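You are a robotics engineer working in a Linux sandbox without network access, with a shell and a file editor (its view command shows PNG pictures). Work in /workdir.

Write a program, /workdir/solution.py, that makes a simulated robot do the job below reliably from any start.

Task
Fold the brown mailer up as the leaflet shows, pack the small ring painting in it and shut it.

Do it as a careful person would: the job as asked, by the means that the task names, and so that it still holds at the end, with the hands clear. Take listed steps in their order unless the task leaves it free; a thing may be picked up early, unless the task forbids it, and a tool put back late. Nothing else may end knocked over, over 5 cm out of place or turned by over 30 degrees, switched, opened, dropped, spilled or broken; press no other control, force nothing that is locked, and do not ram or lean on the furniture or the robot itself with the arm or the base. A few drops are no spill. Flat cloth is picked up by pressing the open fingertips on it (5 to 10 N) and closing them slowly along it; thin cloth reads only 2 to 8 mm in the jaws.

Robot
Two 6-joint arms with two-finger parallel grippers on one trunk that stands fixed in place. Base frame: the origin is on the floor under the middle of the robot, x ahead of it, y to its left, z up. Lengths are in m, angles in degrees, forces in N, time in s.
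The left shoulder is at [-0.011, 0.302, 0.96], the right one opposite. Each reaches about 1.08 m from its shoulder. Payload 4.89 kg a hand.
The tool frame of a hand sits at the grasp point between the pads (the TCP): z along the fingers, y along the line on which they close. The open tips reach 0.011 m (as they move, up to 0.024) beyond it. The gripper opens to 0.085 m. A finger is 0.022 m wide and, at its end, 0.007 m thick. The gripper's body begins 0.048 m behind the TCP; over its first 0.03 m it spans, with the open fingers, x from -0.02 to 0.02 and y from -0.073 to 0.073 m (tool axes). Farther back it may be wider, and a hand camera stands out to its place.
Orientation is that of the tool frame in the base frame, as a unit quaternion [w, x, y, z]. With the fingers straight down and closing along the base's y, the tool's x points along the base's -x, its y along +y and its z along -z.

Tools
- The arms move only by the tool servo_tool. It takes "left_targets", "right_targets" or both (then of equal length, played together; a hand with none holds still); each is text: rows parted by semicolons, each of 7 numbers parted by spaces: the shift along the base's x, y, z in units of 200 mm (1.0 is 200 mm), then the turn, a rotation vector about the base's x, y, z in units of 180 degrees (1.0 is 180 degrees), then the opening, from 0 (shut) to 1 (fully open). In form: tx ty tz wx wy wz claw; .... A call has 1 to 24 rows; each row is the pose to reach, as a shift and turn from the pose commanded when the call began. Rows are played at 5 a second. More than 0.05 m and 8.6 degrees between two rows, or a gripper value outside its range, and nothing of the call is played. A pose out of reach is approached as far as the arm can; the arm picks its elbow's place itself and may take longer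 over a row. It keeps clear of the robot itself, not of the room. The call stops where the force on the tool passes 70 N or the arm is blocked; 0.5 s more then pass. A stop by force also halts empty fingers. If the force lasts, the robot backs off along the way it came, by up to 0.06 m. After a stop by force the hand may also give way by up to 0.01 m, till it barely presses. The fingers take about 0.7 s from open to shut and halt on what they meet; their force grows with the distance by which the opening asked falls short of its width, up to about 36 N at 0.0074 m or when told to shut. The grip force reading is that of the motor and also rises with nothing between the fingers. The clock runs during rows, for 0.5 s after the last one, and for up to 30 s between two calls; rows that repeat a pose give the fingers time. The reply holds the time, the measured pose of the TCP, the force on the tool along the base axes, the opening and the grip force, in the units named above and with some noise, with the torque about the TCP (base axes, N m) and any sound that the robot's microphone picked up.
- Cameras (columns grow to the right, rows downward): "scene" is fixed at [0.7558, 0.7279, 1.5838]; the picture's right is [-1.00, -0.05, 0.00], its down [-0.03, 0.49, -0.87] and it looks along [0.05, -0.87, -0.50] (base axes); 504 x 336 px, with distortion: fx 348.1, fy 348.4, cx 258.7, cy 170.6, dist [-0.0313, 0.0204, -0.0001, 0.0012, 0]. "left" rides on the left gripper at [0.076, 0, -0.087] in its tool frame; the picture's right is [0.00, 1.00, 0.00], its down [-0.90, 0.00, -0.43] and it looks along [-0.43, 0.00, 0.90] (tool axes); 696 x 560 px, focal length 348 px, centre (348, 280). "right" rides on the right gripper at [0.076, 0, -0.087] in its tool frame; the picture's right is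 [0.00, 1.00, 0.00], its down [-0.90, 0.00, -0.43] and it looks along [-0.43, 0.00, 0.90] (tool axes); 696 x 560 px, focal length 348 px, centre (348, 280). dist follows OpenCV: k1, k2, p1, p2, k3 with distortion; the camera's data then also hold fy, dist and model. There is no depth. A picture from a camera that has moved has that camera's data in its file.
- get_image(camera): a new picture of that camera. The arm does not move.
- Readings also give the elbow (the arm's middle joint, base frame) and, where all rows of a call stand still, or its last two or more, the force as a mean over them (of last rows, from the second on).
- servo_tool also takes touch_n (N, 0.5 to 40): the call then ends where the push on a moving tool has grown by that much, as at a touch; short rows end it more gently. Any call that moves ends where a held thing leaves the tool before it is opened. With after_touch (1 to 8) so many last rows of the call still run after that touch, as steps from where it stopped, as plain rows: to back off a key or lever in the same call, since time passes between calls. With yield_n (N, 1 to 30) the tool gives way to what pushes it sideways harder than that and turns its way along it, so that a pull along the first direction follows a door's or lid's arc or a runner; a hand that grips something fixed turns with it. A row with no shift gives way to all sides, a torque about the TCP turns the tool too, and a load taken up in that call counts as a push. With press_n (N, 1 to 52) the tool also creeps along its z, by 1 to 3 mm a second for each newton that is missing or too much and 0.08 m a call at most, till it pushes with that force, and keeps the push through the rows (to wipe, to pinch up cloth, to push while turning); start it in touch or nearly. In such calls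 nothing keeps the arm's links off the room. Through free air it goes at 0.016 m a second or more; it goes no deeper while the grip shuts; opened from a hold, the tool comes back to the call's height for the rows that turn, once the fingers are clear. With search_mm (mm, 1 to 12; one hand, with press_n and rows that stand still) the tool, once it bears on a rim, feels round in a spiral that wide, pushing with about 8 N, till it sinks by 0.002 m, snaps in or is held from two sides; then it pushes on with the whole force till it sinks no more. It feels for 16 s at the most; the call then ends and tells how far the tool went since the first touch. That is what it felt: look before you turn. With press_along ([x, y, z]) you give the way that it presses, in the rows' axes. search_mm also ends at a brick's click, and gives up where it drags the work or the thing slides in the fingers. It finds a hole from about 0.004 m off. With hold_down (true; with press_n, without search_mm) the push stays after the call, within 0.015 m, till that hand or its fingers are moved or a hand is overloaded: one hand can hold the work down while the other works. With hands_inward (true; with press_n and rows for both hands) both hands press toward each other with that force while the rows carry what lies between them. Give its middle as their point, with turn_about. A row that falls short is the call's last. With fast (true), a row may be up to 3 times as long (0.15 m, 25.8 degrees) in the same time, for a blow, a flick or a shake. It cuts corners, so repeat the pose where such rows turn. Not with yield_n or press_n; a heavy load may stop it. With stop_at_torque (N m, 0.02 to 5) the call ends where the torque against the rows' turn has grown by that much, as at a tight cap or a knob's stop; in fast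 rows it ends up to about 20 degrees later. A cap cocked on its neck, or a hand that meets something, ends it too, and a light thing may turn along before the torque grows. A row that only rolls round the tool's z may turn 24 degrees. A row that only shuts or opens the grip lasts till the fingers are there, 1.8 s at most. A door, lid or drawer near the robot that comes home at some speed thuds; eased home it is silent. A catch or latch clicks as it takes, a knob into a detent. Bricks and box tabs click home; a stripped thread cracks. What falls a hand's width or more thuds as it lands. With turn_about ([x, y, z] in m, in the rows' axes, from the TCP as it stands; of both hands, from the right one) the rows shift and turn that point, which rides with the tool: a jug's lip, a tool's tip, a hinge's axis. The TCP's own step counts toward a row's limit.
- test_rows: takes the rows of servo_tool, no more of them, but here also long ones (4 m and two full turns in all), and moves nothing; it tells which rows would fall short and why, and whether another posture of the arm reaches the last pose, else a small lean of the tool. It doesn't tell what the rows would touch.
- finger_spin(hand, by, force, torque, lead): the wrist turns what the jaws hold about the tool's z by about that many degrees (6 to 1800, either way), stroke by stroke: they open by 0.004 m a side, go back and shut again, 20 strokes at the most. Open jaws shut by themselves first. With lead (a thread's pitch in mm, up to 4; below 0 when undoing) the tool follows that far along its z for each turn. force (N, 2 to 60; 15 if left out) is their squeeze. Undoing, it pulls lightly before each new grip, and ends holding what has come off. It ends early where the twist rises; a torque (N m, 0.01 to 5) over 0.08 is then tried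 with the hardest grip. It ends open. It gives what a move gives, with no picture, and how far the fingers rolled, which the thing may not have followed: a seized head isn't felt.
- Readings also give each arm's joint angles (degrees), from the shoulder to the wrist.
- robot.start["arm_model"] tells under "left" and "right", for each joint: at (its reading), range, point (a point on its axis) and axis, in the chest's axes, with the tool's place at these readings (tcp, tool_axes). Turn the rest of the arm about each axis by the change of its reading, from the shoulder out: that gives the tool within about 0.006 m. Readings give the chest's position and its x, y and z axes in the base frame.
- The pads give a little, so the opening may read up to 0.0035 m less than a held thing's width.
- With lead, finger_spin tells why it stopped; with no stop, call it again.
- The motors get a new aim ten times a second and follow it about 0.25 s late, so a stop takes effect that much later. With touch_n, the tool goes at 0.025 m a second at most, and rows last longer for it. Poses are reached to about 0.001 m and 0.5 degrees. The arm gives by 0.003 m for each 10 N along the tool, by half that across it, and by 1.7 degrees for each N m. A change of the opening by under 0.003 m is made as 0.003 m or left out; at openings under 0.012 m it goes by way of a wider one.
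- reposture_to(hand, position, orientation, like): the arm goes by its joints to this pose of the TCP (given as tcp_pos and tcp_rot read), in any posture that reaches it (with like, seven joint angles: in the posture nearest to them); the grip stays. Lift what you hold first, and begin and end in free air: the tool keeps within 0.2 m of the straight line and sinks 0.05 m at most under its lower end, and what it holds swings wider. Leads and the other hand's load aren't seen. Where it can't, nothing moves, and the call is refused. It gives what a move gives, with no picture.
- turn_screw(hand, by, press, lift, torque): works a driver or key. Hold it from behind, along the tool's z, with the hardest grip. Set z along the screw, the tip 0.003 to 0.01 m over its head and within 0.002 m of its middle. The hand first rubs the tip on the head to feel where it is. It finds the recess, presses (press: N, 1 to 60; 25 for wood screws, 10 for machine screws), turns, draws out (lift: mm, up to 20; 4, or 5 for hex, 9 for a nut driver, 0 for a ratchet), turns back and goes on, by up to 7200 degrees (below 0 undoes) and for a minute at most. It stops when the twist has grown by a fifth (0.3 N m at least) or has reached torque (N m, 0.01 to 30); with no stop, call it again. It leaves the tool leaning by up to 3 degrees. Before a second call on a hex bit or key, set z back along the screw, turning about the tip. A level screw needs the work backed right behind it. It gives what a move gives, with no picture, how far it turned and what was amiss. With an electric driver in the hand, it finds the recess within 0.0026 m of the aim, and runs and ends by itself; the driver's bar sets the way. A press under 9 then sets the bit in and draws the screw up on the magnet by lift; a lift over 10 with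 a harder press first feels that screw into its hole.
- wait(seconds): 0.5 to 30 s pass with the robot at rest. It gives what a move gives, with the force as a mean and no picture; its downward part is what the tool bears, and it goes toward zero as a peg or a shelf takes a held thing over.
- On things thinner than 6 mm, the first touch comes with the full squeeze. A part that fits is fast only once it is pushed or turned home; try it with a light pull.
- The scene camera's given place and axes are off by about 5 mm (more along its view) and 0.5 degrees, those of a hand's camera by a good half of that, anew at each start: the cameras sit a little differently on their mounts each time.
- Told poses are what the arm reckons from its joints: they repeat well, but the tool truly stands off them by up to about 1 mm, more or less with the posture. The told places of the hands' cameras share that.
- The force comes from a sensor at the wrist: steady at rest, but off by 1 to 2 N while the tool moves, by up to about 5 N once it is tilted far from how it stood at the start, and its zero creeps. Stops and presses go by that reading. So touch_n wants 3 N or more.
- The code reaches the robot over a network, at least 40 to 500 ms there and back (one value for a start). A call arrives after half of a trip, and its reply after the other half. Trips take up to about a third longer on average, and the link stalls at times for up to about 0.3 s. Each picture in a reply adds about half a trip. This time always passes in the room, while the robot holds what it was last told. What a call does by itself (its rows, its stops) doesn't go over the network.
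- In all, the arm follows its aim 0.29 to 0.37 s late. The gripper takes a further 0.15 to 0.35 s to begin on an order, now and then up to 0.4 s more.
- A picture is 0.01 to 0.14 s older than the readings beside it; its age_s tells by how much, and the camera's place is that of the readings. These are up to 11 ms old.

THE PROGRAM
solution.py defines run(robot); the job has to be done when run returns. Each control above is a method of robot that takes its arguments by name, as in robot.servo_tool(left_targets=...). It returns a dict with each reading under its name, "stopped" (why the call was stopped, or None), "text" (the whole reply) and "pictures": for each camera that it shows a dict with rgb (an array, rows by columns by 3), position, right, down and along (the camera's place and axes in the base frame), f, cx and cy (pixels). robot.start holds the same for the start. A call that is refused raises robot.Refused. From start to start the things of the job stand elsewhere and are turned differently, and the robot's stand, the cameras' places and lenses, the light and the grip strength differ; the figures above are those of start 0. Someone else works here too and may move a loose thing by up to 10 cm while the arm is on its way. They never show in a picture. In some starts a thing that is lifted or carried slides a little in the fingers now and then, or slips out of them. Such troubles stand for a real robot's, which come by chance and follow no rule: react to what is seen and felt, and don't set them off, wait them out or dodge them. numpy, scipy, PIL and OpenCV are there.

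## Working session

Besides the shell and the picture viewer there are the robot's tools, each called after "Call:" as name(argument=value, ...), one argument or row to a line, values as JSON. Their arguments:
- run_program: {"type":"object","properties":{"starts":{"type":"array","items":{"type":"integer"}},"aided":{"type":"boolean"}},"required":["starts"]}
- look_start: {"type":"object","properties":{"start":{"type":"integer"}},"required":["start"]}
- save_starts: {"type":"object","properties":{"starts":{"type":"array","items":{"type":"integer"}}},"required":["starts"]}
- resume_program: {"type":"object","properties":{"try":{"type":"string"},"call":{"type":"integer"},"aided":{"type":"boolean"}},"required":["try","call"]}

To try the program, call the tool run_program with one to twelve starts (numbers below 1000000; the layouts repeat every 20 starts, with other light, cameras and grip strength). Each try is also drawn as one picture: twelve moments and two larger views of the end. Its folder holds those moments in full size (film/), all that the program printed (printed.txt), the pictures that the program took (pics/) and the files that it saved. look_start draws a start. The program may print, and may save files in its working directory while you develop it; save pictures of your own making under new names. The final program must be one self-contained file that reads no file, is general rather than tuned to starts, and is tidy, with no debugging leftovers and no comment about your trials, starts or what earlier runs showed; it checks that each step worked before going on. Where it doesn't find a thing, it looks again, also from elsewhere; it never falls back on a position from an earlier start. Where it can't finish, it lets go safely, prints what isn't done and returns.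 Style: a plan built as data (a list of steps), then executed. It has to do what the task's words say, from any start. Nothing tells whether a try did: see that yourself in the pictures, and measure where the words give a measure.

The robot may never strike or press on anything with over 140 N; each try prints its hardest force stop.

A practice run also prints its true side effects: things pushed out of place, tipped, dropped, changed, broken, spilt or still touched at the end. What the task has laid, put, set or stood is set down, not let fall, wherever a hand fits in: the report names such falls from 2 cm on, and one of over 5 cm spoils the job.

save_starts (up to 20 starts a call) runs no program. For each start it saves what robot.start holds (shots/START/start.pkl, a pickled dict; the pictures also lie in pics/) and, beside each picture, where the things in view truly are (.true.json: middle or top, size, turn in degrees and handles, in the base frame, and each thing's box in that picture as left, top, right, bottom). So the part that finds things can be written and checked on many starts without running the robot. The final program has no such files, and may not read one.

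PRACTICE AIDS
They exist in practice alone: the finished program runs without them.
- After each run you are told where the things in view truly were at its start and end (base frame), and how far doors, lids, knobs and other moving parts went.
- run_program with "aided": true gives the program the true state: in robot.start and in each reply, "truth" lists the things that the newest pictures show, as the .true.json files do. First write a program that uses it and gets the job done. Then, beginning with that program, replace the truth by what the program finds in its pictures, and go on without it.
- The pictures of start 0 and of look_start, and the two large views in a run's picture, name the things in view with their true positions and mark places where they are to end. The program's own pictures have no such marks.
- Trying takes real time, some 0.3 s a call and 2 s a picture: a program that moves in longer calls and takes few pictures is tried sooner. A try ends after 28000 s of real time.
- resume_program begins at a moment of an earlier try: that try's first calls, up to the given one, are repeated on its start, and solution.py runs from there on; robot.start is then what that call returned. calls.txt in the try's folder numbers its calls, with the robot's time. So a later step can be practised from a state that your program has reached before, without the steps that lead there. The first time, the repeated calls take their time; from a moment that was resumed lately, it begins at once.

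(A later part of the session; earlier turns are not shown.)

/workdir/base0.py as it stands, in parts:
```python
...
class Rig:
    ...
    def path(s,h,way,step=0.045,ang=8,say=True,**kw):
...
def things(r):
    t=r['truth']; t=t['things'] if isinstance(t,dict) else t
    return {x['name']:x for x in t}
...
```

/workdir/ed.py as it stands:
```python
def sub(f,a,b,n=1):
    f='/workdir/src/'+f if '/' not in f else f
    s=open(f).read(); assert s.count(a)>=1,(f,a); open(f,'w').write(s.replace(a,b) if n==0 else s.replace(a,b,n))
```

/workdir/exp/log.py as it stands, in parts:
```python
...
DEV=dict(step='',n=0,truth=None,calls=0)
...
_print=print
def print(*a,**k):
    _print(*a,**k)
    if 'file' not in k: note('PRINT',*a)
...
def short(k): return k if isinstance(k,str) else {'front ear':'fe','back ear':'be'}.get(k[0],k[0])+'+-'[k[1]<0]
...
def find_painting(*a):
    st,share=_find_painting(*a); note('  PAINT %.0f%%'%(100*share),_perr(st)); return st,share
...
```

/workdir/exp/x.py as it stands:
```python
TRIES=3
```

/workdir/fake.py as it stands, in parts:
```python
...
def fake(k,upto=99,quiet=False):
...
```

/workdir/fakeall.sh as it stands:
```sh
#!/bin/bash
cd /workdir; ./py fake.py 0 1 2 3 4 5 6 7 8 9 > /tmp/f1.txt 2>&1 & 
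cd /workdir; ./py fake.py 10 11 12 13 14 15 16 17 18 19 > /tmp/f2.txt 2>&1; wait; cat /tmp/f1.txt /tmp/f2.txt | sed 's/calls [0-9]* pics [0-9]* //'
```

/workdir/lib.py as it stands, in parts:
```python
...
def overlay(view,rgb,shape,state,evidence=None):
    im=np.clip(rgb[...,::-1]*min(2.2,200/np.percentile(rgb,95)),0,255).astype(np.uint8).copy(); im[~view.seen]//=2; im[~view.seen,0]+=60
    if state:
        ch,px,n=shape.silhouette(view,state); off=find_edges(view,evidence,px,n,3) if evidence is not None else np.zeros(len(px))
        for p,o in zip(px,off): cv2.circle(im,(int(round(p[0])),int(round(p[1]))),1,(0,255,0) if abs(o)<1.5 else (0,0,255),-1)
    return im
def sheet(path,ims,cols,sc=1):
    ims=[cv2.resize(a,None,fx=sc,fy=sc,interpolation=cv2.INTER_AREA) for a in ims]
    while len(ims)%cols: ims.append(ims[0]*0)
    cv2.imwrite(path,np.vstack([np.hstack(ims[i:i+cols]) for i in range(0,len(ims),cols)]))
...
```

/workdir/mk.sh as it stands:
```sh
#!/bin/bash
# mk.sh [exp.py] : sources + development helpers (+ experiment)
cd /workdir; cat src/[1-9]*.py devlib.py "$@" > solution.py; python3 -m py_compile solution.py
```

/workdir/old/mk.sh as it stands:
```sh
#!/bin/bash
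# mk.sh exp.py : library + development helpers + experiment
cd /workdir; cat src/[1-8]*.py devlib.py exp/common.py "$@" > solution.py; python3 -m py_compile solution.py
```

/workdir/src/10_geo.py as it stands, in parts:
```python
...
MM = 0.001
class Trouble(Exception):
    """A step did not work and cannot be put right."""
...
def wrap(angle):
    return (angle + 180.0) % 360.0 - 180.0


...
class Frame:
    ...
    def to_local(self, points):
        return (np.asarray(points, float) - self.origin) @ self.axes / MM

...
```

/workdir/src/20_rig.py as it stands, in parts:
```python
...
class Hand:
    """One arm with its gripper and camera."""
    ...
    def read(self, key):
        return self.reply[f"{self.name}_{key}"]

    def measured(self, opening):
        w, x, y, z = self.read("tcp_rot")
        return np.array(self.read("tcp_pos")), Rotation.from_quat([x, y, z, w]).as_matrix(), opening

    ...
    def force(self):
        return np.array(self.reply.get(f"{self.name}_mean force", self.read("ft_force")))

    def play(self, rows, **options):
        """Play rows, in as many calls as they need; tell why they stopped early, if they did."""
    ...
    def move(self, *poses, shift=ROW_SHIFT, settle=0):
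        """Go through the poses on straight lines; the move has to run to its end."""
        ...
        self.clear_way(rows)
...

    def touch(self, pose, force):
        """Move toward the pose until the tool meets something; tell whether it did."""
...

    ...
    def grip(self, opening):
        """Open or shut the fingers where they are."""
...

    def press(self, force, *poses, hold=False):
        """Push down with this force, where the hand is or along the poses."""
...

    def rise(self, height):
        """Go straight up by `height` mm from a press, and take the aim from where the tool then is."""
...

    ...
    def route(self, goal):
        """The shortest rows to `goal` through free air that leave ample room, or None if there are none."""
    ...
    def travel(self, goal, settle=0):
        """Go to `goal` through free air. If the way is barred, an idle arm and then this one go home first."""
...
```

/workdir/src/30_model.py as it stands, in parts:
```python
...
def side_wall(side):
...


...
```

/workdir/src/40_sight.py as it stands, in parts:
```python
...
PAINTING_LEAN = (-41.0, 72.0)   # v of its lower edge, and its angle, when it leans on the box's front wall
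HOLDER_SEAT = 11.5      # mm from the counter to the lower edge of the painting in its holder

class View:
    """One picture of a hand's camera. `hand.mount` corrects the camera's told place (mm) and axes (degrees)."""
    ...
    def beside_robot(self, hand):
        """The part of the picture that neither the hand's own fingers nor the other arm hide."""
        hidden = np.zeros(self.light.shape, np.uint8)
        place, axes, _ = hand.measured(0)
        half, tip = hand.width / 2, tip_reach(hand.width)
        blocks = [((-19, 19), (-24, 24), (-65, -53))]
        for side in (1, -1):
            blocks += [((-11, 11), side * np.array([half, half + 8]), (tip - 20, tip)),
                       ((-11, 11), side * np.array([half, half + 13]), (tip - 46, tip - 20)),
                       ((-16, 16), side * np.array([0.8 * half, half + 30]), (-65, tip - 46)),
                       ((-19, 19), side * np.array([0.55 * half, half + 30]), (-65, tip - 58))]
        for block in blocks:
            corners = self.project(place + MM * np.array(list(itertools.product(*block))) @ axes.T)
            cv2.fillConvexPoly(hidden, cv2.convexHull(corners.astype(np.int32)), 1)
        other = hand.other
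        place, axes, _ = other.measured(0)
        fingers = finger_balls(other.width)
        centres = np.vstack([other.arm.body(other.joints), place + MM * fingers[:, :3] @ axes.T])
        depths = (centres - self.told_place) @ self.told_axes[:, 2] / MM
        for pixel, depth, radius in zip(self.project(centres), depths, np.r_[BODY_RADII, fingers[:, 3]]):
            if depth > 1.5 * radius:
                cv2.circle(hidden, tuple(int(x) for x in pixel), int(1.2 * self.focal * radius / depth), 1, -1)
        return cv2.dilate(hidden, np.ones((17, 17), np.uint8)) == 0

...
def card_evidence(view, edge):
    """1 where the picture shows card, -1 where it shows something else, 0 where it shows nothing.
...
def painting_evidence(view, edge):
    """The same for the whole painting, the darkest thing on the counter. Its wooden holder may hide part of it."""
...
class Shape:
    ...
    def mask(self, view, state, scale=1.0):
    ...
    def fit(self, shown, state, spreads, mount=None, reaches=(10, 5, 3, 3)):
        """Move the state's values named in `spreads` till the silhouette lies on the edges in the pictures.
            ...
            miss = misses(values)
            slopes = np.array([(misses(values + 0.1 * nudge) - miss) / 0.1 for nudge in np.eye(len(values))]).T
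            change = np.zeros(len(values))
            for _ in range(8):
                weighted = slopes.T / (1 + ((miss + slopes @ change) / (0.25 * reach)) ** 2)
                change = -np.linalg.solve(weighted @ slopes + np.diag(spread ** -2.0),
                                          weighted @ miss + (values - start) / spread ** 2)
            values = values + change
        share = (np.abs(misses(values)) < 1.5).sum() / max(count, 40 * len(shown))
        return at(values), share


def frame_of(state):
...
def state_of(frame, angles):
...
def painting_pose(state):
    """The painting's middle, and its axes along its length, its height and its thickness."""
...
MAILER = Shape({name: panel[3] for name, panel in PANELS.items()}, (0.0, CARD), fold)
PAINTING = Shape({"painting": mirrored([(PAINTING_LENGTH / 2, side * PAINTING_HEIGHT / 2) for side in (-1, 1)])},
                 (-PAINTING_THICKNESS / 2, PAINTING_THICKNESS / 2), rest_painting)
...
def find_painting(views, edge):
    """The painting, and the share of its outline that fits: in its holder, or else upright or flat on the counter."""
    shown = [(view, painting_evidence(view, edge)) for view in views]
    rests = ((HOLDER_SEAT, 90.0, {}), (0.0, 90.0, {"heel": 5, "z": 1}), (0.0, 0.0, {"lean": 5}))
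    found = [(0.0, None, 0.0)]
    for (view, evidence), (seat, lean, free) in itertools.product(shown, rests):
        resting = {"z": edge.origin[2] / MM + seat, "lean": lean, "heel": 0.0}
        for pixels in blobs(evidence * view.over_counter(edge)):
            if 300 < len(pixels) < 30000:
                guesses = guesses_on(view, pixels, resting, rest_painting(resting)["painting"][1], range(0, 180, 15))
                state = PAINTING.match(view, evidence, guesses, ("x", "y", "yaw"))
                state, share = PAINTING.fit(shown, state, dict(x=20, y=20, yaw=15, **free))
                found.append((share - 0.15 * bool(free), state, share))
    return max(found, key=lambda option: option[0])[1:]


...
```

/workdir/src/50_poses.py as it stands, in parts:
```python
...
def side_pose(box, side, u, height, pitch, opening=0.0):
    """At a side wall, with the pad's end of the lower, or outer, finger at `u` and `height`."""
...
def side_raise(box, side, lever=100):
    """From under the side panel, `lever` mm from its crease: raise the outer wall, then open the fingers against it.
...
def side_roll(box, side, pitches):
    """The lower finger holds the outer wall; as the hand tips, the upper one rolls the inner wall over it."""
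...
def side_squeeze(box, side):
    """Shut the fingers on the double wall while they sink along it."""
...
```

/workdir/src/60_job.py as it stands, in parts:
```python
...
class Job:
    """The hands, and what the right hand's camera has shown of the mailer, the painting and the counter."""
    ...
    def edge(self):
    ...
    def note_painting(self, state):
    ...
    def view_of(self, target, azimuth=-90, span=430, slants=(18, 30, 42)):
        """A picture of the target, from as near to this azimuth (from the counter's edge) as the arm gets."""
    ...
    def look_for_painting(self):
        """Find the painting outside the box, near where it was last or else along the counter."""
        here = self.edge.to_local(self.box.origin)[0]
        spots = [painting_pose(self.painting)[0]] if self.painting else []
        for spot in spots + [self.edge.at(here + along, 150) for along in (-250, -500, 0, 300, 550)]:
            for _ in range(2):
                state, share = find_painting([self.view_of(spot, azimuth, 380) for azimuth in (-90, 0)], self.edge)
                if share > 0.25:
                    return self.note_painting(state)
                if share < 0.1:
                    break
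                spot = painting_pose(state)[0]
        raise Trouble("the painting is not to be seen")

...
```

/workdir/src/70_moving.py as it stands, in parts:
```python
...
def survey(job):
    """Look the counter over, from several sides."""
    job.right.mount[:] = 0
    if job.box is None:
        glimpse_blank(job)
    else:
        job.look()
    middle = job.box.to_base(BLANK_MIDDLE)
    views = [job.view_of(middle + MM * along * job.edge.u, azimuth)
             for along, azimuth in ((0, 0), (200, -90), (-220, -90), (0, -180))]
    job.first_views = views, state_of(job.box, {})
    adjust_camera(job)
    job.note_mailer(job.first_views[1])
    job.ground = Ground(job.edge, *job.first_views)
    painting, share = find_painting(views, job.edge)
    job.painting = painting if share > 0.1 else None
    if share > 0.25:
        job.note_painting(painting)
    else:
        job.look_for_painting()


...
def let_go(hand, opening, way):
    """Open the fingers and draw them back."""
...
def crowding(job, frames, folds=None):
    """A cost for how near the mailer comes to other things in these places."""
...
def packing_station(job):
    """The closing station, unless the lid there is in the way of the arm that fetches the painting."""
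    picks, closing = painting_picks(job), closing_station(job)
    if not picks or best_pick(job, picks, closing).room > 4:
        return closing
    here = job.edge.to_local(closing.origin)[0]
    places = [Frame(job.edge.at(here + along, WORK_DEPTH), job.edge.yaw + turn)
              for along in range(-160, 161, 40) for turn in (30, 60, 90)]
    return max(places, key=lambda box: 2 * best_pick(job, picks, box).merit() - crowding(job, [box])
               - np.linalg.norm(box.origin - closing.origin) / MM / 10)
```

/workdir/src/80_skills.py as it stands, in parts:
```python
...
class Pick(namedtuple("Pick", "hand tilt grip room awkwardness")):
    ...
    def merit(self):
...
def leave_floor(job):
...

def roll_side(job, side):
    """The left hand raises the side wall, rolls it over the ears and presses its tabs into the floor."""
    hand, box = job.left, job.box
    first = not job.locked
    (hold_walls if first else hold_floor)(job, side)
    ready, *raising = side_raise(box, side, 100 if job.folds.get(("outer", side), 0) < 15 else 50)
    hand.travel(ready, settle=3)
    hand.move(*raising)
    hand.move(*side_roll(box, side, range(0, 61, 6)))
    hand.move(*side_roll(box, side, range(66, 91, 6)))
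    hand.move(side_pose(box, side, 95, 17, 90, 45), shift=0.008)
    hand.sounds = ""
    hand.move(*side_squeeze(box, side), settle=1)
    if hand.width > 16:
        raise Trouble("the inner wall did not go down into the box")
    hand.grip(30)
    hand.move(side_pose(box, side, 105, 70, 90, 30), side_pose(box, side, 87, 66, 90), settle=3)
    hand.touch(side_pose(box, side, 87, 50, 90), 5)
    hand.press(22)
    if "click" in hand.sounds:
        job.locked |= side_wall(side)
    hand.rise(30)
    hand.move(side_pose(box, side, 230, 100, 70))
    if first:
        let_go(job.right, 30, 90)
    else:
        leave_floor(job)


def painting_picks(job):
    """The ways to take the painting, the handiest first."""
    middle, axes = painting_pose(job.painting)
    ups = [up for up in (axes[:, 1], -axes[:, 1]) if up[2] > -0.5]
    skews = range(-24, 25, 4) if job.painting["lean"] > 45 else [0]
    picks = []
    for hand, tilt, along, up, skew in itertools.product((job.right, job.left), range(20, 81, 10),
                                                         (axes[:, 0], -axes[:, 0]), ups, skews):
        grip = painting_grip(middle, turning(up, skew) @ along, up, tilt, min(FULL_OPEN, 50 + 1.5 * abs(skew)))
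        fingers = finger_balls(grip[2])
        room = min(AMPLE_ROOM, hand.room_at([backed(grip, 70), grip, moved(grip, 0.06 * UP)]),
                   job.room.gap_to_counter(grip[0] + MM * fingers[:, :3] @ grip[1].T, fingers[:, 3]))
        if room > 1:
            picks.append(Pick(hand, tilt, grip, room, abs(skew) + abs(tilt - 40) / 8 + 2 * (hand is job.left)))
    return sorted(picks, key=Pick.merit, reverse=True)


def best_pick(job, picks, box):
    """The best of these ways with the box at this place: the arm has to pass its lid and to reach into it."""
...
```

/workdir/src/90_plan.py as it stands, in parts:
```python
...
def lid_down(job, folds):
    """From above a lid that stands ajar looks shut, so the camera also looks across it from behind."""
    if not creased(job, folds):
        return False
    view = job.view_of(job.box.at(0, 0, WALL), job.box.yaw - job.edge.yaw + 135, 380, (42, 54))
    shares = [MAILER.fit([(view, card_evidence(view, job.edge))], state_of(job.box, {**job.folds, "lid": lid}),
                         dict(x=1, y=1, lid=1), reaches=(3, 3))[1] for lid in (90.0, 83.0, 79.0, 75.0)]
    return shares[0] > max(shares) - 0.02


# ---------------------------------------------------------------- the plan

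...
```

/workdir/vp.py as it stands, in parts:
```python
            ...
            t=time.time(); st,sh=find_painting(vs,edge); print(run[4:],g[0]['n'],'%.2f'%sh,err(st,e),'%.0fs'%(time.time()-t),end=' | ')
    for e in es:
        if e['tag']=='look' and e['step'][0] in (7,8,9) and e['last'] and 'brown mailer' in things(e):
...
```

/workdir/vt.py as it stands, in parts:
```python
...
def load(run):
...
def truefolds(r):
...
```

View /workdir/v/p.png

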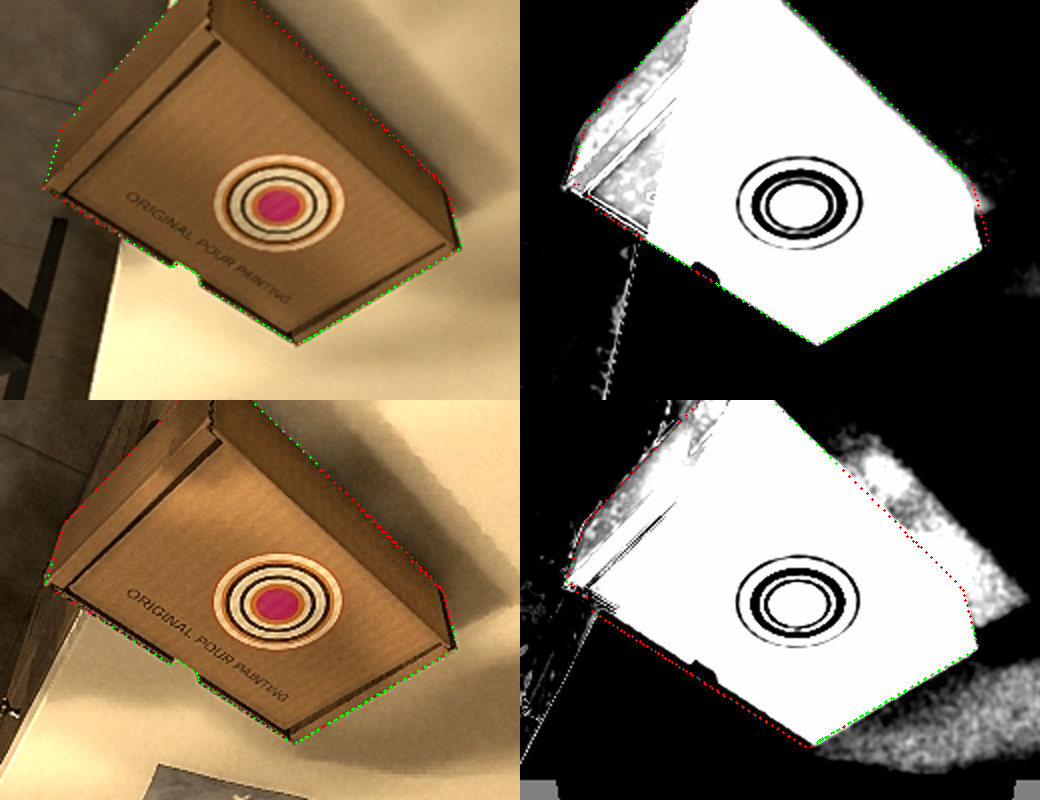

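```bash
cd /workdir && python3 - <<'E'
s=open('/workdir/src/90_plan.py').read()
a=s.index('    shares = [MAILER.fit('); b=s.index('# ---------------------------------------------------------------- the plan')
new='''    shut, ajar = (MAILER.mask(view, state_of(job.box, {**job.folds, "lid": lid})) for lid in (88, 80))
    strip = ajar > cv2.dilate(shut, np.ones((3, 3), np.uint8))
    return card_evidence(view, job.edge)[strip].sum() <= 0.4 * strip.sum()


'''
open('/workdir/src/90_plan.py','w').write(s[:a]+new+s[b:])
E
cat > vl.py <<'E'
from vt import *
for run in sys.argv[1:]:
    for e in load(run):
        if e['tag']!='lid_down' or not e['truth']: continue
        job=e['job']; view=View(e['pic'],e['H']); ev=card_evidence(view,job.edge)
        shut, ajar = (MAILER.mask(view, state_of(job.box, {**job.folds,'flap':90, "lid": lid})) for lid in (88, 80))
        strip = ajar > cv2.dilate(shut, np.ones((3, 3), np.uint8))
        print(run[4:],strip.sum(),'%.2f'%ev[strip].mean(),truefolds(e).get('lid'),end='; '); break
E
./py vl.py 091_start{23,26,24,34,35} 090_start{13,2,5,7} 089_start13
cat > vq.py <<'E'
from vt import *
# vq.py run:n,n,.. : what find_painting makes of these pictures
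ims=[]
for a in sys.argv[1:]:
    run,ns=a.split(':'); es=load(run); g=[e for e in es if e['n'] in eval('['+ns+']')]; later=[e for e in es if e['n']>g[-1]['n']][0]
    for e in g: e['H'].mount=later['mount']
    vs=[View(e['pic'],e['H']) for e in g]; edge=later['job'].edge; st,sh=find_painting(vs,edge); print(a,round(sh,2),{k:round(v) for k,v in st.items()},edge.to_local(frame_of(st).origin).round())
    ims+=[overlay(v,e['pic']['rgb'],PAINTING,st,painting_evidence(v,edge)) for v,e in zip(vs,g)]
sheet('v/p.png',ims,3,0.62)
E
./py vq.py 091_start35:0,1,2,3 091_start35:26,27
```

```text
start23 1003 -0.99 90.9; start26 998 -0.95 90.8; start24 1012 -0.97 90.9; start34 999 -0.99 90.8; start35 910 -1.00 90.8; start13 106 -1.00 90.9; start2 1091 -1.00 90.9; start5 198 -1.00 90.8; start7 210 -1.00 90.9; start13 194 0.12 79.3; 091_start35:0,1,2,3 0.39 {'z': 916, 'lean': 90, 'heel': 0, 'yaw': 36, 'x': 833, 'y': -926} [405. 670.  11.]
091_start35:26,27 0.38 {'z': 922, 'lean': 90, 'heel': 0, 'yaw': -21, 'x': 993, 'y': -290} [-157.  333.   12.]
```

View /workdir/v/p.png

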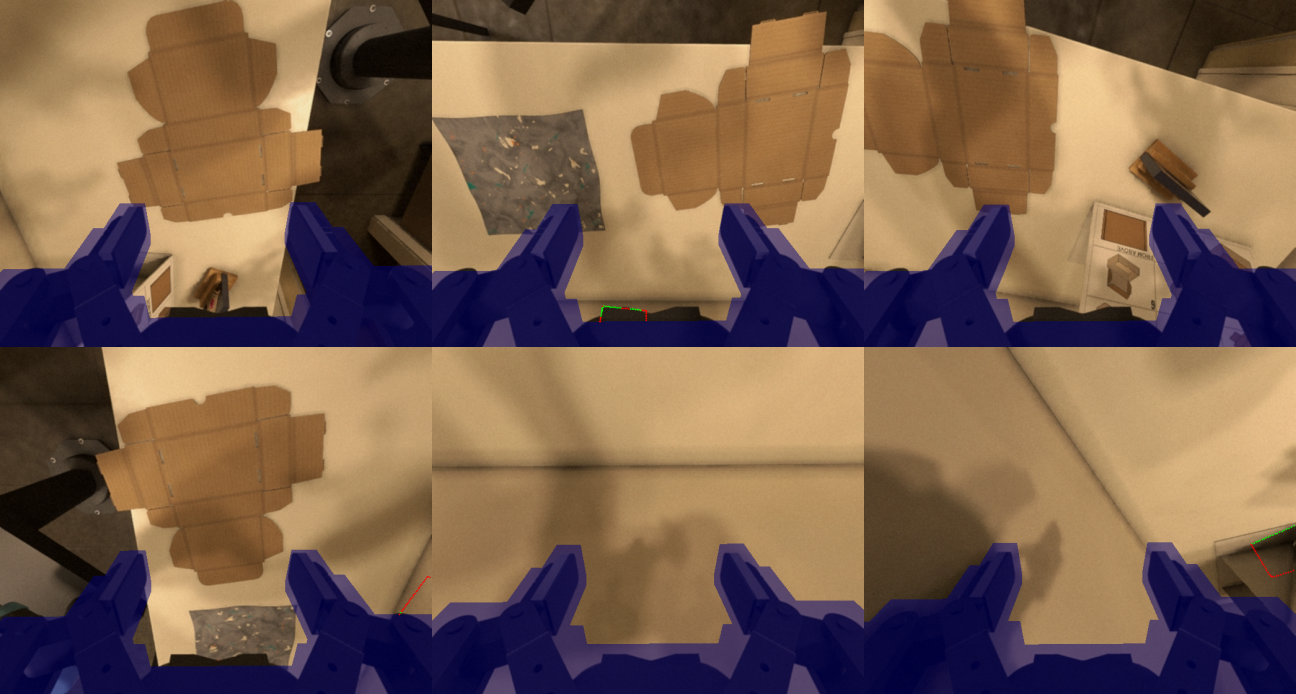

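```bash
cd /workdir && python3 - <<'E'
import sys; sys.path.insert(0,'/workdir')
from ed import sub
sub('40_sight.py',"blocks = [((-19, 19), (-24, 24), (-65, -53))]","blocks = [((-19, 23), (-30, 30), (-65, -49))]")
sub('40_sight.py',"max(count, 40 * len(shown))","max(count, 80 * len(shown))")
sub('60_job.py','''            for _ in range(2):
                state, share = find_painting([self.view_of(spot, azimuth, 380) for azimuth in (-90, 0)], self.edge)
                if share > 0.25:
                    return self.note_painting(state)
                if share < 0.1:
                    break
                spot = painting_pose(state)[0]
''','''            for _ in range(3):
                state, share = find_painting([self.view_of(spot, azimuth, 380) for azimuth in (-90, 0)], self.edge)
                if share < 0.1:
                    break
                aim, spot = spot, painting_pose(state)[0]
                if share > 0.25 and np.linalg.norm(spot - aim) < 0.09:
                    return self.note_painting(state)
''')
sub('70_moving.py','''    job.painting = painting if share > 0.1 else None
    if share > 0.25:
        job.note_painting(painting)
    else:
        job.look_for_painting()
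''','''    job.painting = painting if share > 0.05 else None
    job.look_for_painting()
''')
sub('40_sight.py','''                found.append((share - 0.15 * bool(free), state, share))''','''                if abs(edge.to_local(frame_of(state).origin)[1]) < COUNTER_DEPTH:
                    found.append((share * (0.7 if free else 1), state, share))''')
sub('40_sight.py',"HOLDER_SEAT =","COUNTER_DEPTH = 500.0   # mm of the counter that are searched\nHOLDER_SEAT =")
E
sed -i "s/^    for e in es:$/    for e in []:/" vp.py; (./py vp.py 091_start{23,26,30,24,34,35} 090_start{13,2} > /tmp/a.txt 2>&1 & ./py vp.py 090_start{3,5,6,7} 089_start{12,13,18,1} > /tmp/b.txt 2>&1; wait); cat /tmp/a.txt /tmp/b.txt | sed 's/  */ /g; s/l90\/90 h0.0//g; s/start//g'
```

```text
23 0 0.29 [ 1.8 -0.5 3.3] y0.8  4s | 23 28 0.41 [ 0.6 -0.4 -0. ] y0.1  1s | 
26 0 0.24 [ 6.7 -3.9 1. ] y-3.7  7s | 26 30 0.40 [-0.1 -2.3 0.7] y-0.1  1s | 
30 0 0.13 [ 2.3 -1.4 1. ] y0.3  3s | 
24 0 0.21 [-1.6 0.5 -2.1] y-0.6  5s | 24 32 0.39 [-0.8 0.4 -1.3] y-1.1  2s | 
34 0 0.43 [0.4 0.6 1.2] y0.1  4s | 34 28 0.54 [ 0.3 0.7 -0.2] y0.2  3s | 
35 0 0.17 [-1.5 0.4 -6.6] y-1.6  3s | 35 26 0.25 [ -31.5 -184. -0.3] y-43.3  1s | 35 30 0.34 [-1.2 0.1 -0.3] y-0.1  2s | 
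13 0 0.43 [-0.2 -1. -0.1] y-0.4  2s | 13 26 0.54 [-0.8 -0.2 0.2] y-0.7  2s | 
2 0 0.21 [ 0.6 -0.1 0.1] y0.4  5s | 2 28 0.39 [ 0.2 -0.2 0.1] y0.7  1s | 
3 0 0.24 [-0.6 -0. 0.9] y1.0  1s | 3 28 0.37 [-0.1 -1. 0.9] y-0.2  1s | 3 32 0.38 [-0.6 -1.1 0.9] y-0.3  2s | 
5 0 0.35 [ 0.5 -0.9 -2.3] y-0.3  4s | 5 28 0.54 [-0.6 -0.5 -0. ] y0.1  1s | 
6 0 0.26 [1. 0.5 2.1] y-0.0  4s | 6 30 0.42 [ 0.7 -0.9 0.4] y0.0  2s | 6 34 0.40 [ 0.7 -0.3 0.4] y-0.2  1s | 
7 0 0.41 [-0.7 1.3 -0.2] y-0.3  4s | 7 28 0.43 [-0.7 1.5 -0.5] y-0.3  1s | 
12 0 0.52 [-1.4 -0.4 -2.7] y0.2  6s | 12 32 0.54 [-1.5 0.2 -0.1] y0.5  3s | 
13 0 0.42 [-0.1 -0.6 -1.1] y-0.5  4s | 13 26 0.55 [-0.5 -0. 0.1] y-0.8  1s | 
18 0 0.25 [11.1 -1.1 1.4] y-5.0  5s | 18 28 0.39 [ 0.9 -0.4 0.2] y-0.4  2s | 
1 0 0.51 [-1.2 -0.4 -0.5] y-0.3  3s | 1 30 0.51 [-1. -0.1 -0.4] y0.1  1s | 
```

```bash
cd /workdir && sed -i 's/if share > 0.25 and np.linalg.norm(spot - aim)/if share > 0.28 and np.linalg.norm(spot - aim)/' src/60_job.py && cat > exp/roll.py <<'E'
DEV['resume']=('091_start30',6)
def peek(job,tag,cam='left',save=None):
    r=job.robot.get_image(camera=cam); T=things(r); T.update(things(job.robot.get_image(camera='right'))) if 'brown mailer left inner wall' not in T else None
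    f=truefolds({'truth':list(T.values())}); h=job.left
    _print(tag,'w%.1f'%h.width,job.box.to_local(h.tip).round(1),(h.force@job.box.axes).round(1),' '.join('%s %.1f'%(short(k),a) for k,a in f.items() if k in('front','back') or (k[1]==-1 and k[0]!='wing')),T.get('brown mailer',{}).get('tilt'),h.sounds.strip())
def run(robot):
    job=Job(robot); box=job.box; side=-1; hand=job.left
    for h,o in ((job.left,45),(job.right,0)): h.pose=h.measured(o); h.busy=True
    hand.pose=side_pose(box, side, 95, 17, 90, 45)
    hand.move(*side_squeeze(box, side), settle=1); peek(job,'squeezed')
    if hand.width<11: return
    hand.move(side_pose(box,side,95,10,90,0),settle=3); peek(job,'shut')
    hand.move(side_pose(box,side,95,12,90,24),settle=3); peek(job,'open 24')
    hand.move(side_pose(box,side,95,16,90,14),side_pose(box,side,95,16,90,5),settle=3); peek(job,'again higher')
    if hand.width<11: return
    hand.move(side_pose(box,side,95,16,90,24),side_pose(box,side,95,30,90,24),side_pose(box,side,95,30,90,5),settle=4); peek(job,'at 30')
E
./mk.sh exp/log.py exp/roll.py
```

```text
(no output)
```

Call:
resume_program(
  try="091_start30",
  call=126,
  aided=true,
)

```text
start 30: the program ran to its end; ended at 335 s after 3 calls; force stops 0; side effects: art box right front ear is still touched; art box right back ear is still touched; art box left side is still touched; art box left inner is still touched; picture: runs/092_start30/film.png
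truly, at the start (base frame, m): brown mailer middle [0.827, -0.442, 0.913], turned 135.0 degrees; small ring painting middle [1.006, -0.042, 0.967], turned -121.0 degrees; brown mailer inside top [0.824, -0.445, 0.914], turned 135.0 degrees; brown mailer right lid wing middle [0.631, -0.496, 0.913], turned to 0.0 degrees (shut 90.0, open 0.0); brown mailer right back ear middle [0.683, -0.421, 0.913], turned to -0.0 degrees (shut 90.0, open 0.0); brown mailer right inner wall middle [0.7, -0.316, 0.913], turned to 0.0 degrees (shut 90.0, open 0.0); brown mailer right wall top middle [0.721, -0.337, 0.913], turned to -0.0 degrees (shut 90.0, open 0.0)
truly, at the end (base frame, m): brown mailer middle [0.683, -0.299, 0.913], turned -45.0 degrees; small ring painting middle [1.006, -0.042, 0.967], turned -121.0 degrees; brown mailer inside top [0.686, -0.297, 0.914], turned -45.0 degrees; brown mailer left inner wall middle [0.621, -0.238, 0.941], turned to 109.1 degrees (shut 90.0, open 0.0); brown mailer left outer wall middle [0.616, -0.234, 0.939], turned to 89.9 degrees (shut 90.0, open 0.0); brown mailer left wall top middle [0.619, -0.236, 0.967], turned to 71.0 degrees (shut 90.0, open 0.0); brown mailer left front ear middle [0.594, -0.26, 0.938], turned to 89.6 degrees (shut 90.0, open 0.0); brown mailer right front ear middle [0.723, -0.387, 0.939], turned to 88.9 degrees (shut 90.0, open 0.0); brown mailer right back ear middle [0.772, -0.338, 0.94], turned to 88.9 degrees (shut 90.0, open 0.0); brown mailer right outer wall middle [0.768, -0.384, 0.914], turned to 0.5 degrees (shut 90.0, open 0.0); brown mailer right wall top middle [0.789, -0.405, 0.914], turned to -0.3 degrees (shut 90.0, open 0.0); brown mailer right inner wall middle [0.81, -0.425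, 0.915], turned to -0.4 degrees (shut 90.0, open 0.0); brown mailer front wall middle [0.639, -0.343, 0.939], turned to 89.6 degrees (shut 90.0, open 0.0); brown mailer left lid wing middle [0.658, -0.179, 1.027], turned to 0.1 degrees (shut 90.0, open 0.0); brown mailer right lid wing middle [0.802, -0.322, 1.028], turned to 0.0 degrees (shut 90.0, open 0.0); brown mailer back wall middle [0.727, -0.255, 0.94], turned to 87.4 degrees (shut 90.0, open 0.0)
truly, parts that move: brown mailer right lid wing turns from 90 (shut) to 0 (open) degrees: 0 at the start, 0 to 0 on the way, 0 at the end; brown mailer right back ear turns from 90 (shut) to 0 (open) degrees: -0 at the start, -6.5 to 142 on the way, 88.9 at the end; brown mailer right inner wall turns from 90 (shut) to 0 (open) degrees: 0 at the start, -1 to 0 on the way, -0.4 at the end; brown mailer right wall top turns from 90 (shut) to 0 (open) degrees: -0 at the start, -1.4 to -0 on the way, -0.3 at the end; brown mailer back wall turns from 90 (shut) to 0 (open) degrees: -0.1 at the start, -0.1 to 140.2 on the way, 87.4 at the end; brown mailer lid turns from 90 (shut) to 0 (open) degrees: 0 at the start, -1.5 to 0.2 on the way, -1.5 at the end; brown mailer left lid wing turns from 90 (shut) to 0 (open) degrees: 0 at the start, 0 to 0.1 on the way, 0.1 at the end; brown mailer left back ear turns from 90 (shut) to 0 (open) degrees: -0 at the start, -8.9 to 139.5 on the way, 89.6 at the end
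squeezed w9.3 [-91.2  -8.6  12.5] [3.1 1.3 3.4] front 89.6 fe- 89.6 be- 89.6 outer- 89.9 top- 71.0 inner- 109.1 0
```

```bash
cd /workdir && python3 - <<'E'
import sys; sys.path.insert(0,'/workdir')
from ed import sub
s=open('/workdir/src/80_skills.py').read()
a=s.index('def roll_side('); b=s.index('def painting_picks(')
new='''def lock_side(job, side):
    """From above it, squeeze the double wall and press its tabs into the floor; tell whether they click home."""
    hand, box = job.left, job.box
    hand.move(side_pose(box, side, 95, 17, 90, 45), shift=0.008)
    hand.sounds = ""
    hand.move(*side_squeeze(box, side), settle=5)
    if hand.width > 16:
        raise Trouble("the inner wall did not go down into the box")
    hand.grip(30)
    hand.move(side_pose(box, side, 105, 70, 90, 30), side_pose(box, side, 87, 66, 90), settle=3)
    hand.touch(side_pose(box, side, 87, 50, 90), 5)
    hand.press(22)
    hand.rise(30)
    return "click" in hand.sounds


def roll_side(job, side):
    """The left hand raises the side wall, rolls it over the ears and locks it."""
    hand, box = job.left, job.box
    first = not job.locked
    (hold_walls if first else hold_floor)(job, side)
    ready, *raising = side_raise(box, side, 100 if job.folds.get(("outer", side), 0) < 15 else 50)
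    hand.travel(ready, settle=3)
    hand.move(*raising)
    hand.move(*side_roll(box, side, range(0, 61, 6)))
    hand.move(*side_roll(box, side, range(66, 91, 6)))
    for _ in range(3):
        if lock_side(job, side):
            job.locked |= side_wall(side)
            break
        hand.move(side_pose(box, side, 100, 75, 90, 50), settle=5)
    hand.move(side_pose(box, side, 230, 100, 70))
    if first:
        let_go(job.right, 30, 90)
    else:
        leave_floor(job)


'''
open('/workdir/src/80_skills.py','w').write(s[:a]+new+s[b:])
s=open('/workdir/exp/roll.py').read()
s=s[:s.index('def run(')]+'''def run(robot):
    job=Job(robot); box=job.box; side=-1; hand=job.left
    for h,o in ((job.left,0),(job.right,0)): h.pose=h.measured(o); h.busy=True
    peek(job,'start')
    for i in range(3):
        hand.move(side_pose(box, side, 100, 75, 90, 50), settle=5)
        ok=lock_side(job,side); peek(job,'lock %s'%ok)
        if ok: break
'''
open('/workdir/exp/roll.py','w').write(s)
E
./mk.sh exp/log.py exp/roll.py
```

```text
(no output)
```

Call:
resume_program(
  try="091_start30",
  call=132,
  aided=true,
)

```text
start 30: the program ran to its end; ended at 364 s after 11 calls; force stops 0; side effects: art box right front ear is still touched; art box right back ear is still touched; picture: runs/093_start30/film.png
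truly, at the start (base frame, m): brown mailer middle [0.827, -0.442, 0.913], turned 135.0 degrees; small ring painting middle [1.006, -0.042, 0.967], turned -121.0 degrees; brown mailer inside top [0.824, -0.445, 0.914], turned 135.0 degrees; brown mailer right lid wing middle [0.631, -0.496, 0.913], turned to 0.0 degrees (shut 90.0, open 0.0); brown mailer right back ear middle [0.683, -0.421, 0.913], turned to -0.0 degrees (shut 90.0, open 0.0); brown mailer right inner wall middle [0.7, -0.316, 0.913], turned to 0.0 degrees (shut 90.0, open 0.0); brown mailer right wall top middle [0.721, -0.337, 0.913], turned to -0.0 degrees (shut 90.0, open 0.0)
truly, at the end (base frame, m): brown mailer middle [0.684, -0.3, 0.913], turned -45.0 degrees; small ring painting middle [1.006, -0.042, 0.967], turned -121.0 degrees; brown mailer inside top [0.687, -0.297, 0.914], turned -45.0 degrees; brown mailer right front ear middle [0.723, -0.388, 0.939], turned to 90.0 degrees (shut 90.0, open 0.0); brown mailer right back ear middle [0.773, -0.338, 0.94], turned to 90.0 degrees (shut 90.0, open 0.0); brown mailer left wall top middle [0.62, -0.236, 0.966], turned to 90.0 degrees (shut 90.0, open 0.0); brown mailer right outer wall middle [0.769, -0.385, 0.914], turned to 0.5 degrees (shut 90.0, open 0.0); brown mailer right wall top middle [0.79, -0.406, 0.914], turned to -0.3 degrees (shut 90.0, open 0.0); brown mailer left inner wall middle [0.623, -0.239, 0.94], turned to 89.3 degrees (shut 90.0, open 0.0); brown mailer left outer wall middle [0.618, -0.234, 0.939], turned to 89.5 degrees (shut 90.0, open 0.0); brown mailer left front ear middle [0.596, -0.261, 0.938], turned to 89.5 degrees (shut 90.0, open 0.0); brown mailer left lid wing middle [0.66, -0.18, 1.027],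 turned to 0.1 degrees (shut 90.0, open 0.0); brown mailer right inner wall middle [0.811, -0.427, 0.914], turned to -0.4 degrees (shut 90.0, open 0.0); brown mailer front wall middle [0.641, -0.343, 0.939], turned to 89.6 degrees (shut 90.0, open 0.0); brown mailer right lid wing middle [0.804, -0.323, 1.028], turned to 0.0 degrees (shut 90.0, open 0.0); brown mailer back wall middle [0.729, -0.256, 0.94], turned to 87.5 degrees (shut 90.0, open 0.0)
truly, parts that move: brown mailer right lid wing turns from 90 (shut) to 0 (open) degrees: 0 at the start, 0 to 0 on the way, 0 at the end; brown mailer right back ear turns from 90 (shut) to 0 (open) degrees: -0 at the start, -0 to 90.5 on the way, 90 at the end; brown mailer right inner wall turns from 90 (shut) to 0 (open) degrees: 0 at the start, -0.4 to 0 on the way, -0.4 at the end; brown mailer right wall top turns from 90 (shut) to 0 (open) degrees: -0 at the start, -0.3 to -0 on the way, -0.3 at the end; brown mailer left inner wall turns from 90 (shut) to 0 (open) degrees: 35.3 at the start, 35.3 to 109.5 on the way, 89.3 at the end; brown mailer left wall top turns from 90 (shut) to 0 (open) degrees: 99.5 at the start, 70 to 99.5 on the way, 90 at the end; brown mailer left outer wall turns from 90 (shut) to 0 (open) degrees: 90.5 at the start, 89.3 to 90.5 on the way, 89.5 at the end; brown mailer right front ear turns from 90 (shut) to 0 (open) degrees: 90.6 at the start, 88.2 to 90.6 on the way, 90 at the end
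start w0.0 [-85.3  -8.8  75. ] [ 0.3  0.7 -0.3] front 89.7 back 87.5 fe- 89.5 outer- 89.6 top- 70.0 inner- 105.8 0 
lock True w0.0 [-88.4  -8.1  72.5] [-0.   0.7 -0.4] front 89.6 back 87.5 fe- 89.5 outer- 89.5 top- 90.0 inner- 89.3 0 click, click
```

```bash
cd /workdir; sed -n '/STEP 6/,$p' runs/091_start30/log.txt | grep -v "view_of" | sed 's/  */ /g; s/\[ /[/g; s/roll_side\///' | cut -c1-120 | sed -n '37,85p'; cat > e_.py <<'E'
from fake import *
for k in (0,4,6,13,17,2,10,15):
    job=fake(k,8) ; picks=painting_picks(job)
    print('   ',job.edge.to_local(painting_pose(job.painting)[0]).round(), round(wrap(job.painting['yaw']-job.edge.yaw)), [(p.hand.name[0],p.tilt,round(p.room),round(p.awkwardness)) for p in picks[:7]],len(picks))
E
./py e_.py | grep "^   "
```

```text
 141 t363 l hold_walls/travel [-98.3 -0.3 99.1] w85.1 [0.1 0.8 -0.2] 
 142 t364 r hold_walls/close_in/travel [89.5 -32.7 77.5] w46.1 [-2. -0.4 1.6] 
 143 t368 r close_in/approach/touch [90. 7.4 13.6] w46.1 [-2.3 -0.7 1.3] 
 144 t371 l hold_walls/approach/touch [-99.4 0.1 65.3] w84.8 [0. 0.4 0.1] 
 145 t372 l hold_walls/move [-97.7 -0.4 57.1] w85.8 [-2. 0.7 4.8] 
 146 t374 l hold_walls/move [-97.2 -1.5 57. ] w78.1 [-2. -1.6 10.4] 
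 147 t377 l hold_walls/move [-95.3 -1.6 56.5] w67.8 [-2.1 -3.2 12.1] 
 148 t378 l hold_walls/move [-94.3 -2. 56.5] w61.1 [-2.4 -2.7 14.9] 
 149 t381 r hold_walls/shut_on/grip [89.9 8.3 11.7] w4.5 [-0.5 -0.5 1.6] 
PRINT roll the first side wall over and lock it: the right hand's fingers did not find what they were to hold
 150 t384 l withdraw/grip [-94.2 -2. 64.3] w81.3 [-0.2 0.5 -0.2] 
 151 t386 l withdraw [-97. 0.9 132.9] w81.3 [0. 0.6 0. ] 
 152 t388 r withdraw/grip [89.4 8.3 11.6] w25.0 [-2.2 -0.9 1.3] 
 153 t389 r withdraw [89.2 -33.7 79.5] w25.0 [-2.2 -0.2 1.2] 
 pic 21 look 
 SEE 91% err [0.9 -0.8 -0.3] y0.0 moved [2. 2.] y1 outer- 91/52 top- 91/52 inner- 91/62 fe- 91/83 be- 91/81 front 101/81
 158 t398 r hold_walls/travel [-31.1 23.5 334.7] w46.4 [0.1 0.1 0.6] right hand out of reach, approached as far as the :
 159 t400 l hold_walls/travel/go_home [-110.3 7.1 135.6] w81.3 [-0.2 0.4 -0.4] left hand out of reach, approached as far
 160 t404 r hold_walls/travel [89.9 -33.4 77.3] w46.4 [-1.8 -0.7 1.5] 
 161 t406 l hold_walls/travel [-98.2 -0.1 100.2] w85.1 [0.1 0.5 -0.5] 
 162 t407 r hold_walls/close_in/travel [90. -33.5 77.6] w46.4 [-2. -0.7 1.4] 
 163 t411 r close_in/approach/touch [89.5 6.7 13.8] w46.4 [-1.6 -1.1 1.5] 
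 164 t413 l hold_walls/approach/touch [-98.3 0. 66.8] w85.1 [0.2 0.8 -0.1] 
 165 t415 l hold_walls/move [-96.5 -0.1 59.7] w85.8 [-0.2 0.9 7.1] 
 166 t417 l hold_walls/move [-95. 0.9 58.5] w78.1 [0.2 1.8 10.6] 
 167 t419 l hold_walls/move [-94.2 0.2 57.6] w68.5 [1.3 0.5 13. ] 
 168 t420 l hold_walls/move [-93.2 1.3 57. ] w60.8 [0.9 2. 15.4] 
 169 t423 r hold_walls/shut_on/grip [89.6 8.1 12. ] w3.2 [-1.9 -1. 2.1] 
 170 t424 l hold_walls/move [-93.6 -0.1 107.2] w57.9 [0. 0.1 -0.4] stopped in row 2 (left hand): 
 171 t425 l hold_walls/move [-93.7 -0.1 107.2] w57.9 [-0.1 0.3 -0.5] 
 172 t431 l travel [-230.5 -8.1 -19.6] w0.0 [2.8 -0.9 0.5] 
 173 t432 l travel [-230.3 -8.1 -19.6] w0.0 [2.9 -1. 0.5] 
 174 t438 l move [-98.4 -8.1 63.7] w48.0 [0.9 -1.2 -0.1] 
 175 t440 l move [-99.1 -8.1 71.1] w66.9 [0.9 -1.4 0.1] 
 176 t443 l move [-72.8 -7.9 51.1] w51.8 [-0.2 -0.9 -1.2] 
 177 t445 l move [-73.3 -7.9 37.6] w44.5 [-1.2 0.2 -0.1] 
 178 t447 l move [-73.1 -8.4 17.4] w44.5 [-0.8 0.2 0.9] 
 179 t451 l move [-91.7 -7.8 9.7] w9.3 [4.6 0.4 -0.2] 
 180 t454 l grip [-90.3 -7.7 10.4] w30.7 [1.3 0.3 -0. ] 
 181 t456 l move [-87.5 -8.3 65.9] w0.0 [-0.1 0.4 -0.2] 
 182 t458 l touch [-86.8 -8.1 59.6] w0.0 [-0.1 0.9 0.3] stopped in row 1 (left hand): 
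 183 t460 l press [-86.2 -8.1 57.8] w0.0 [2. 0.6 15.6] 
 184 t461 l rise/move [-86.9 -7.9 74.8] w0.0 [-0.4 0.6 -0.4] 
 185 t463 l move [-230.6 -7.7 99.6] w0.0 [0.6 -0.2 -0.6] 
 186 t466 r let_go/grip [90. 8. 11.6] w30.1 [-1.8 -0.7 1.3] 
 187 t467 r let_go/move [90.1 -40.1 88.3] w30.1 [-1.9 -0. 1.2] 
 pic 22 look 
 SEE 87% err [0.6 -1.2 -0.3] y0.1 moved [1. -1.] y0 outer- 50/52 top- 91/44 inner- 91/67 fe- 91/83 be- 91/81 front 83/81
PRINT roll the first side wall over and lock it: it has not worked
    [-322.  190.   56.] -140 [('r', 60, 9, 10), ('r', 70, 8, 8), ('r', 70, 9, 12), ('r', 60, 9, 14), ('r', 70, 9, 16), ('r', 50, 9, 17), ('r', 50, 8, 13)] 19
    [-337.  130.   56.] -168 [('r', 40, 9, 0), ('r', 50, 9, 1), ('r', 60, 9, 2), ('r', 70, 9, 4), ('r', 40, 9, 4), ('r', 40, 9, 4), ('r', 30, 9, 5)] 55
    [-340.  132.   56.] -174 [('r', 40, 9, 0), ('r', 30, 9, 1), ('r', 50, 9, 1), ('r', 60, 9, 2), ('r', 70, 9, 4), ('r', 40, 9, 4), ('r', 40, 9, 4)] 59
    [-367.  203.   56.] -128 [('l', 70, 6, 30)] 1
    [-382.  117.   56.] 172 [('r', 40, 9, 0), ('r', 50, 9, 1), ('r', 60, 9, 2), ('r', 40, 9, 4), ('r', 40, 9, 4), ('r', 50, 9, 5), ('r', 60, 9, 6)] 55
    [-314.  171.   56.] 128 [('r', 40, 9, 0), ('r', 30, 9, 1), ('r', 50, 9, 1), ('r', 60, 9, 2), ('r', 40, 9, 4), ('r', 40, 9, 4), ('r', 30, 9, 5)] 73
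    [-338.  116.   56.] -166 [('r', 40, 9, 0), ('r', 50, 9, 1), ('r', 60, 9, 2), ('r', 70, 9, 4), ('r', 40, 9, 4), ('r', 40, 9, 4), ('r', 50, 9, 5)] 45
    [-258.  176.   56.] 157 [('r', 40, 9, 4), ('r', 30, 9, 5), ('r', 20, 9, 6), ('r', 40, 9, 8), ('r', 50, 8, 5), ('r', 30, 9, 9), ('r', 50, 9, 9)] 73
```

```bash
cd /workdir && python3 - <<'E'
import sys; sys.path.insert(0,'/workdir')
from ed import sub
sub('80_skills.py',"room, abs(skew) + abs(tilt - 40) / 8","room, skew ** 2 / 12 + abs(tilt - 40) / 8")
sub('80_skills.py','"""The ways to take the painting, the handiest first."""','"""The ways to take the painting, the handiest first. A grip that is askew would turn the holder."""')
sub('70_moving.py',"best_pick(job, picks, closing).room > 4:","best_pick(job, picks, closing).merit() > picks[0].merit() - 14:")
sub('70_moving.py','''    return max(places, key=lambda box: 2 * best_pick(job, picks, box).merit() - crowding(job, [box])
               - np.linalg.norm(box.origin - closing.origin) / MM / 10)''','''    return max([closing] + places, key=lambda box: 2 * best_pick(job, picks, box).merit() - crowding(job, [box])
               - np.linalg.norm(box.origin - closing.origin) / MM / 10 - 10 * (box is not closing))''')
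E
./fakeall.sh | sed 's/cpu \([0-9]*\).*-\(90\|89\))g[0-9]*/cpu \1/; s/12:arms [0-9]* slack [0-9]* counter [0-9]*//; s/[79]:THING -\?[0-9]*;//g; s/cam.*//; s/[ ;]*$//'
cat > exp/drop.py <<'E'
# the painting is let fall on the way to the box, once
_hmove=Hand.travel
def _travel(h,goal,settle=0):
    if len(h.load) and not DEV.get('dropped'):
        DEV['dropped']=True; rows=h.route(goal); n=int(len(rows)*DEV['part'])
        if n: h.play(rows[:n])
        h.load=h.load[:0]; h.grip(40); h.grip(0); raise Trouble('dropped')
    _hmove(h,goal,settle)
Hand.travel=_travel
E
grep "STEP 8" runs/091_start{23,34}/log.txt runs/090_start{5,7}/log.txt; sed -n '/STEP 8/,/STEP 9/p' runs/085_start11/log.txt | grep -i "left the\|thud" | cut -c1-220; grep -A12 "slip" runs/085_start11/printed.txt | head -5 | cut -c1-200
```

```text
0 t=564 cpu 7 (98,69,60)g156 Pr60/62 room 9 |  8:THING 28
1 t=573 cpu 7 (85,70,60)g192 Pr40/50 room 9 |  8:THING 30
2 t=592 cpu 8 (116,70,60)g238 Pl40/56 room 9 |  8:THING 81
3 t=582 cpu 8 (200,69,60)g153 Pr30/50 room 9 |  8:THING 31
4 t=620 cpu 9 (85,49,75)g235 Pr40/62 room 9 |  8:THING 28
5 t=581 cpu 6 (82,69,60)g188 Pr40/50 room 9 |  8:THING 33
6 t=613 cpu 8 (47,70,90)g190 Pr30/50 room 7 (87,70,75)g132 |  8:THING 21
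7 t=587 cpu 7 (100,69,60)g203 Pr40/50 room 9 |  8:THING 34
8 t=576 cpu 6 (117,69,60)g87 Pl60/50 room 9 |  8:THING 34
9 t=21 cpu 5  | FAIL 2 fold the front wall up: the left arm finds no way to where it is needed
10 t=569 cpu 9 (78,69,90)g256 Pr40/56 room 4 (158,70,75)g160 |  8:THING 13
11 t=567 cpu 7 (103,70,60)g201 Pl50/50 room 9 |  8:THING 80
12 t=591 cpu 8 (131,70,60)g173 Pr40/56 room 9 |  8:THING 55
13 t=576 cpu 6 (112,69,60)g95 Pl70/85 room 6 |  8:THING 77
14 t=582 cpu 8 (194,69,60)g160 Pr40/50 room 9 |  8:THING 31
15 t=566 cpu 6 (148,70,60)g205 Pr20/56 room 9 |  8:THING 34
16 t=598 cpu 7 (84,70,60)g265 Pl60/50 room 9 |  8:THING 80
17 t=586 cpu 7 (127,69,60)g126 Pl60/62 room 9 |  8:THING 32
18 t=577 cpu 6 (105,69,60)g204 Pr20/50 room 9 |  8:THING 37
19 t=604 cpu 8 (193,70,60)g216 Pr30/50 room 9 |  8:THING 31
runs/091_start23/log.txt:STEP 8 stand the painting in the box calls 182
runs/091_start34/log.txt:STEP 8 stand the painting in the box calls 180
runs/090_start5/log.txt:STEP 8 stand the painting in the box calls 183
runs/090_start7/log.txt:STEP 8 stand the painting in the box calls 183
PRINT stand the painting in the box: the left hand was stopped (stopped in row 5 (left hand): the held thing left the tool; the commanded pose is now the measured one)
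```

```bash
cd /workdir && echo "TRIES=4; DEV.update(resume=('091_start23',8),stop=10,part=0.25)" > exp/x.py && ./mk.sh exp/log.py exp/drop.py exp/x.py; cat > l8.sh <<'E'
#!/bin/bash
# l8.sh run : from the drop on
sed -n '/PRINT.*dropped/,$p' /workdir/runs/$1/log.txt | grep -v "view_of\|withdraw\| pic " | sed 's/  */ /g; s/\[ /[/g; s/stand_painting\///; s/take_hold\///; s/stand the painting in the box//; s/stopped in row/stop/' | cut -c1-${2:-110}
E
chmod +x l8.sh
```

```text
(no output)
```

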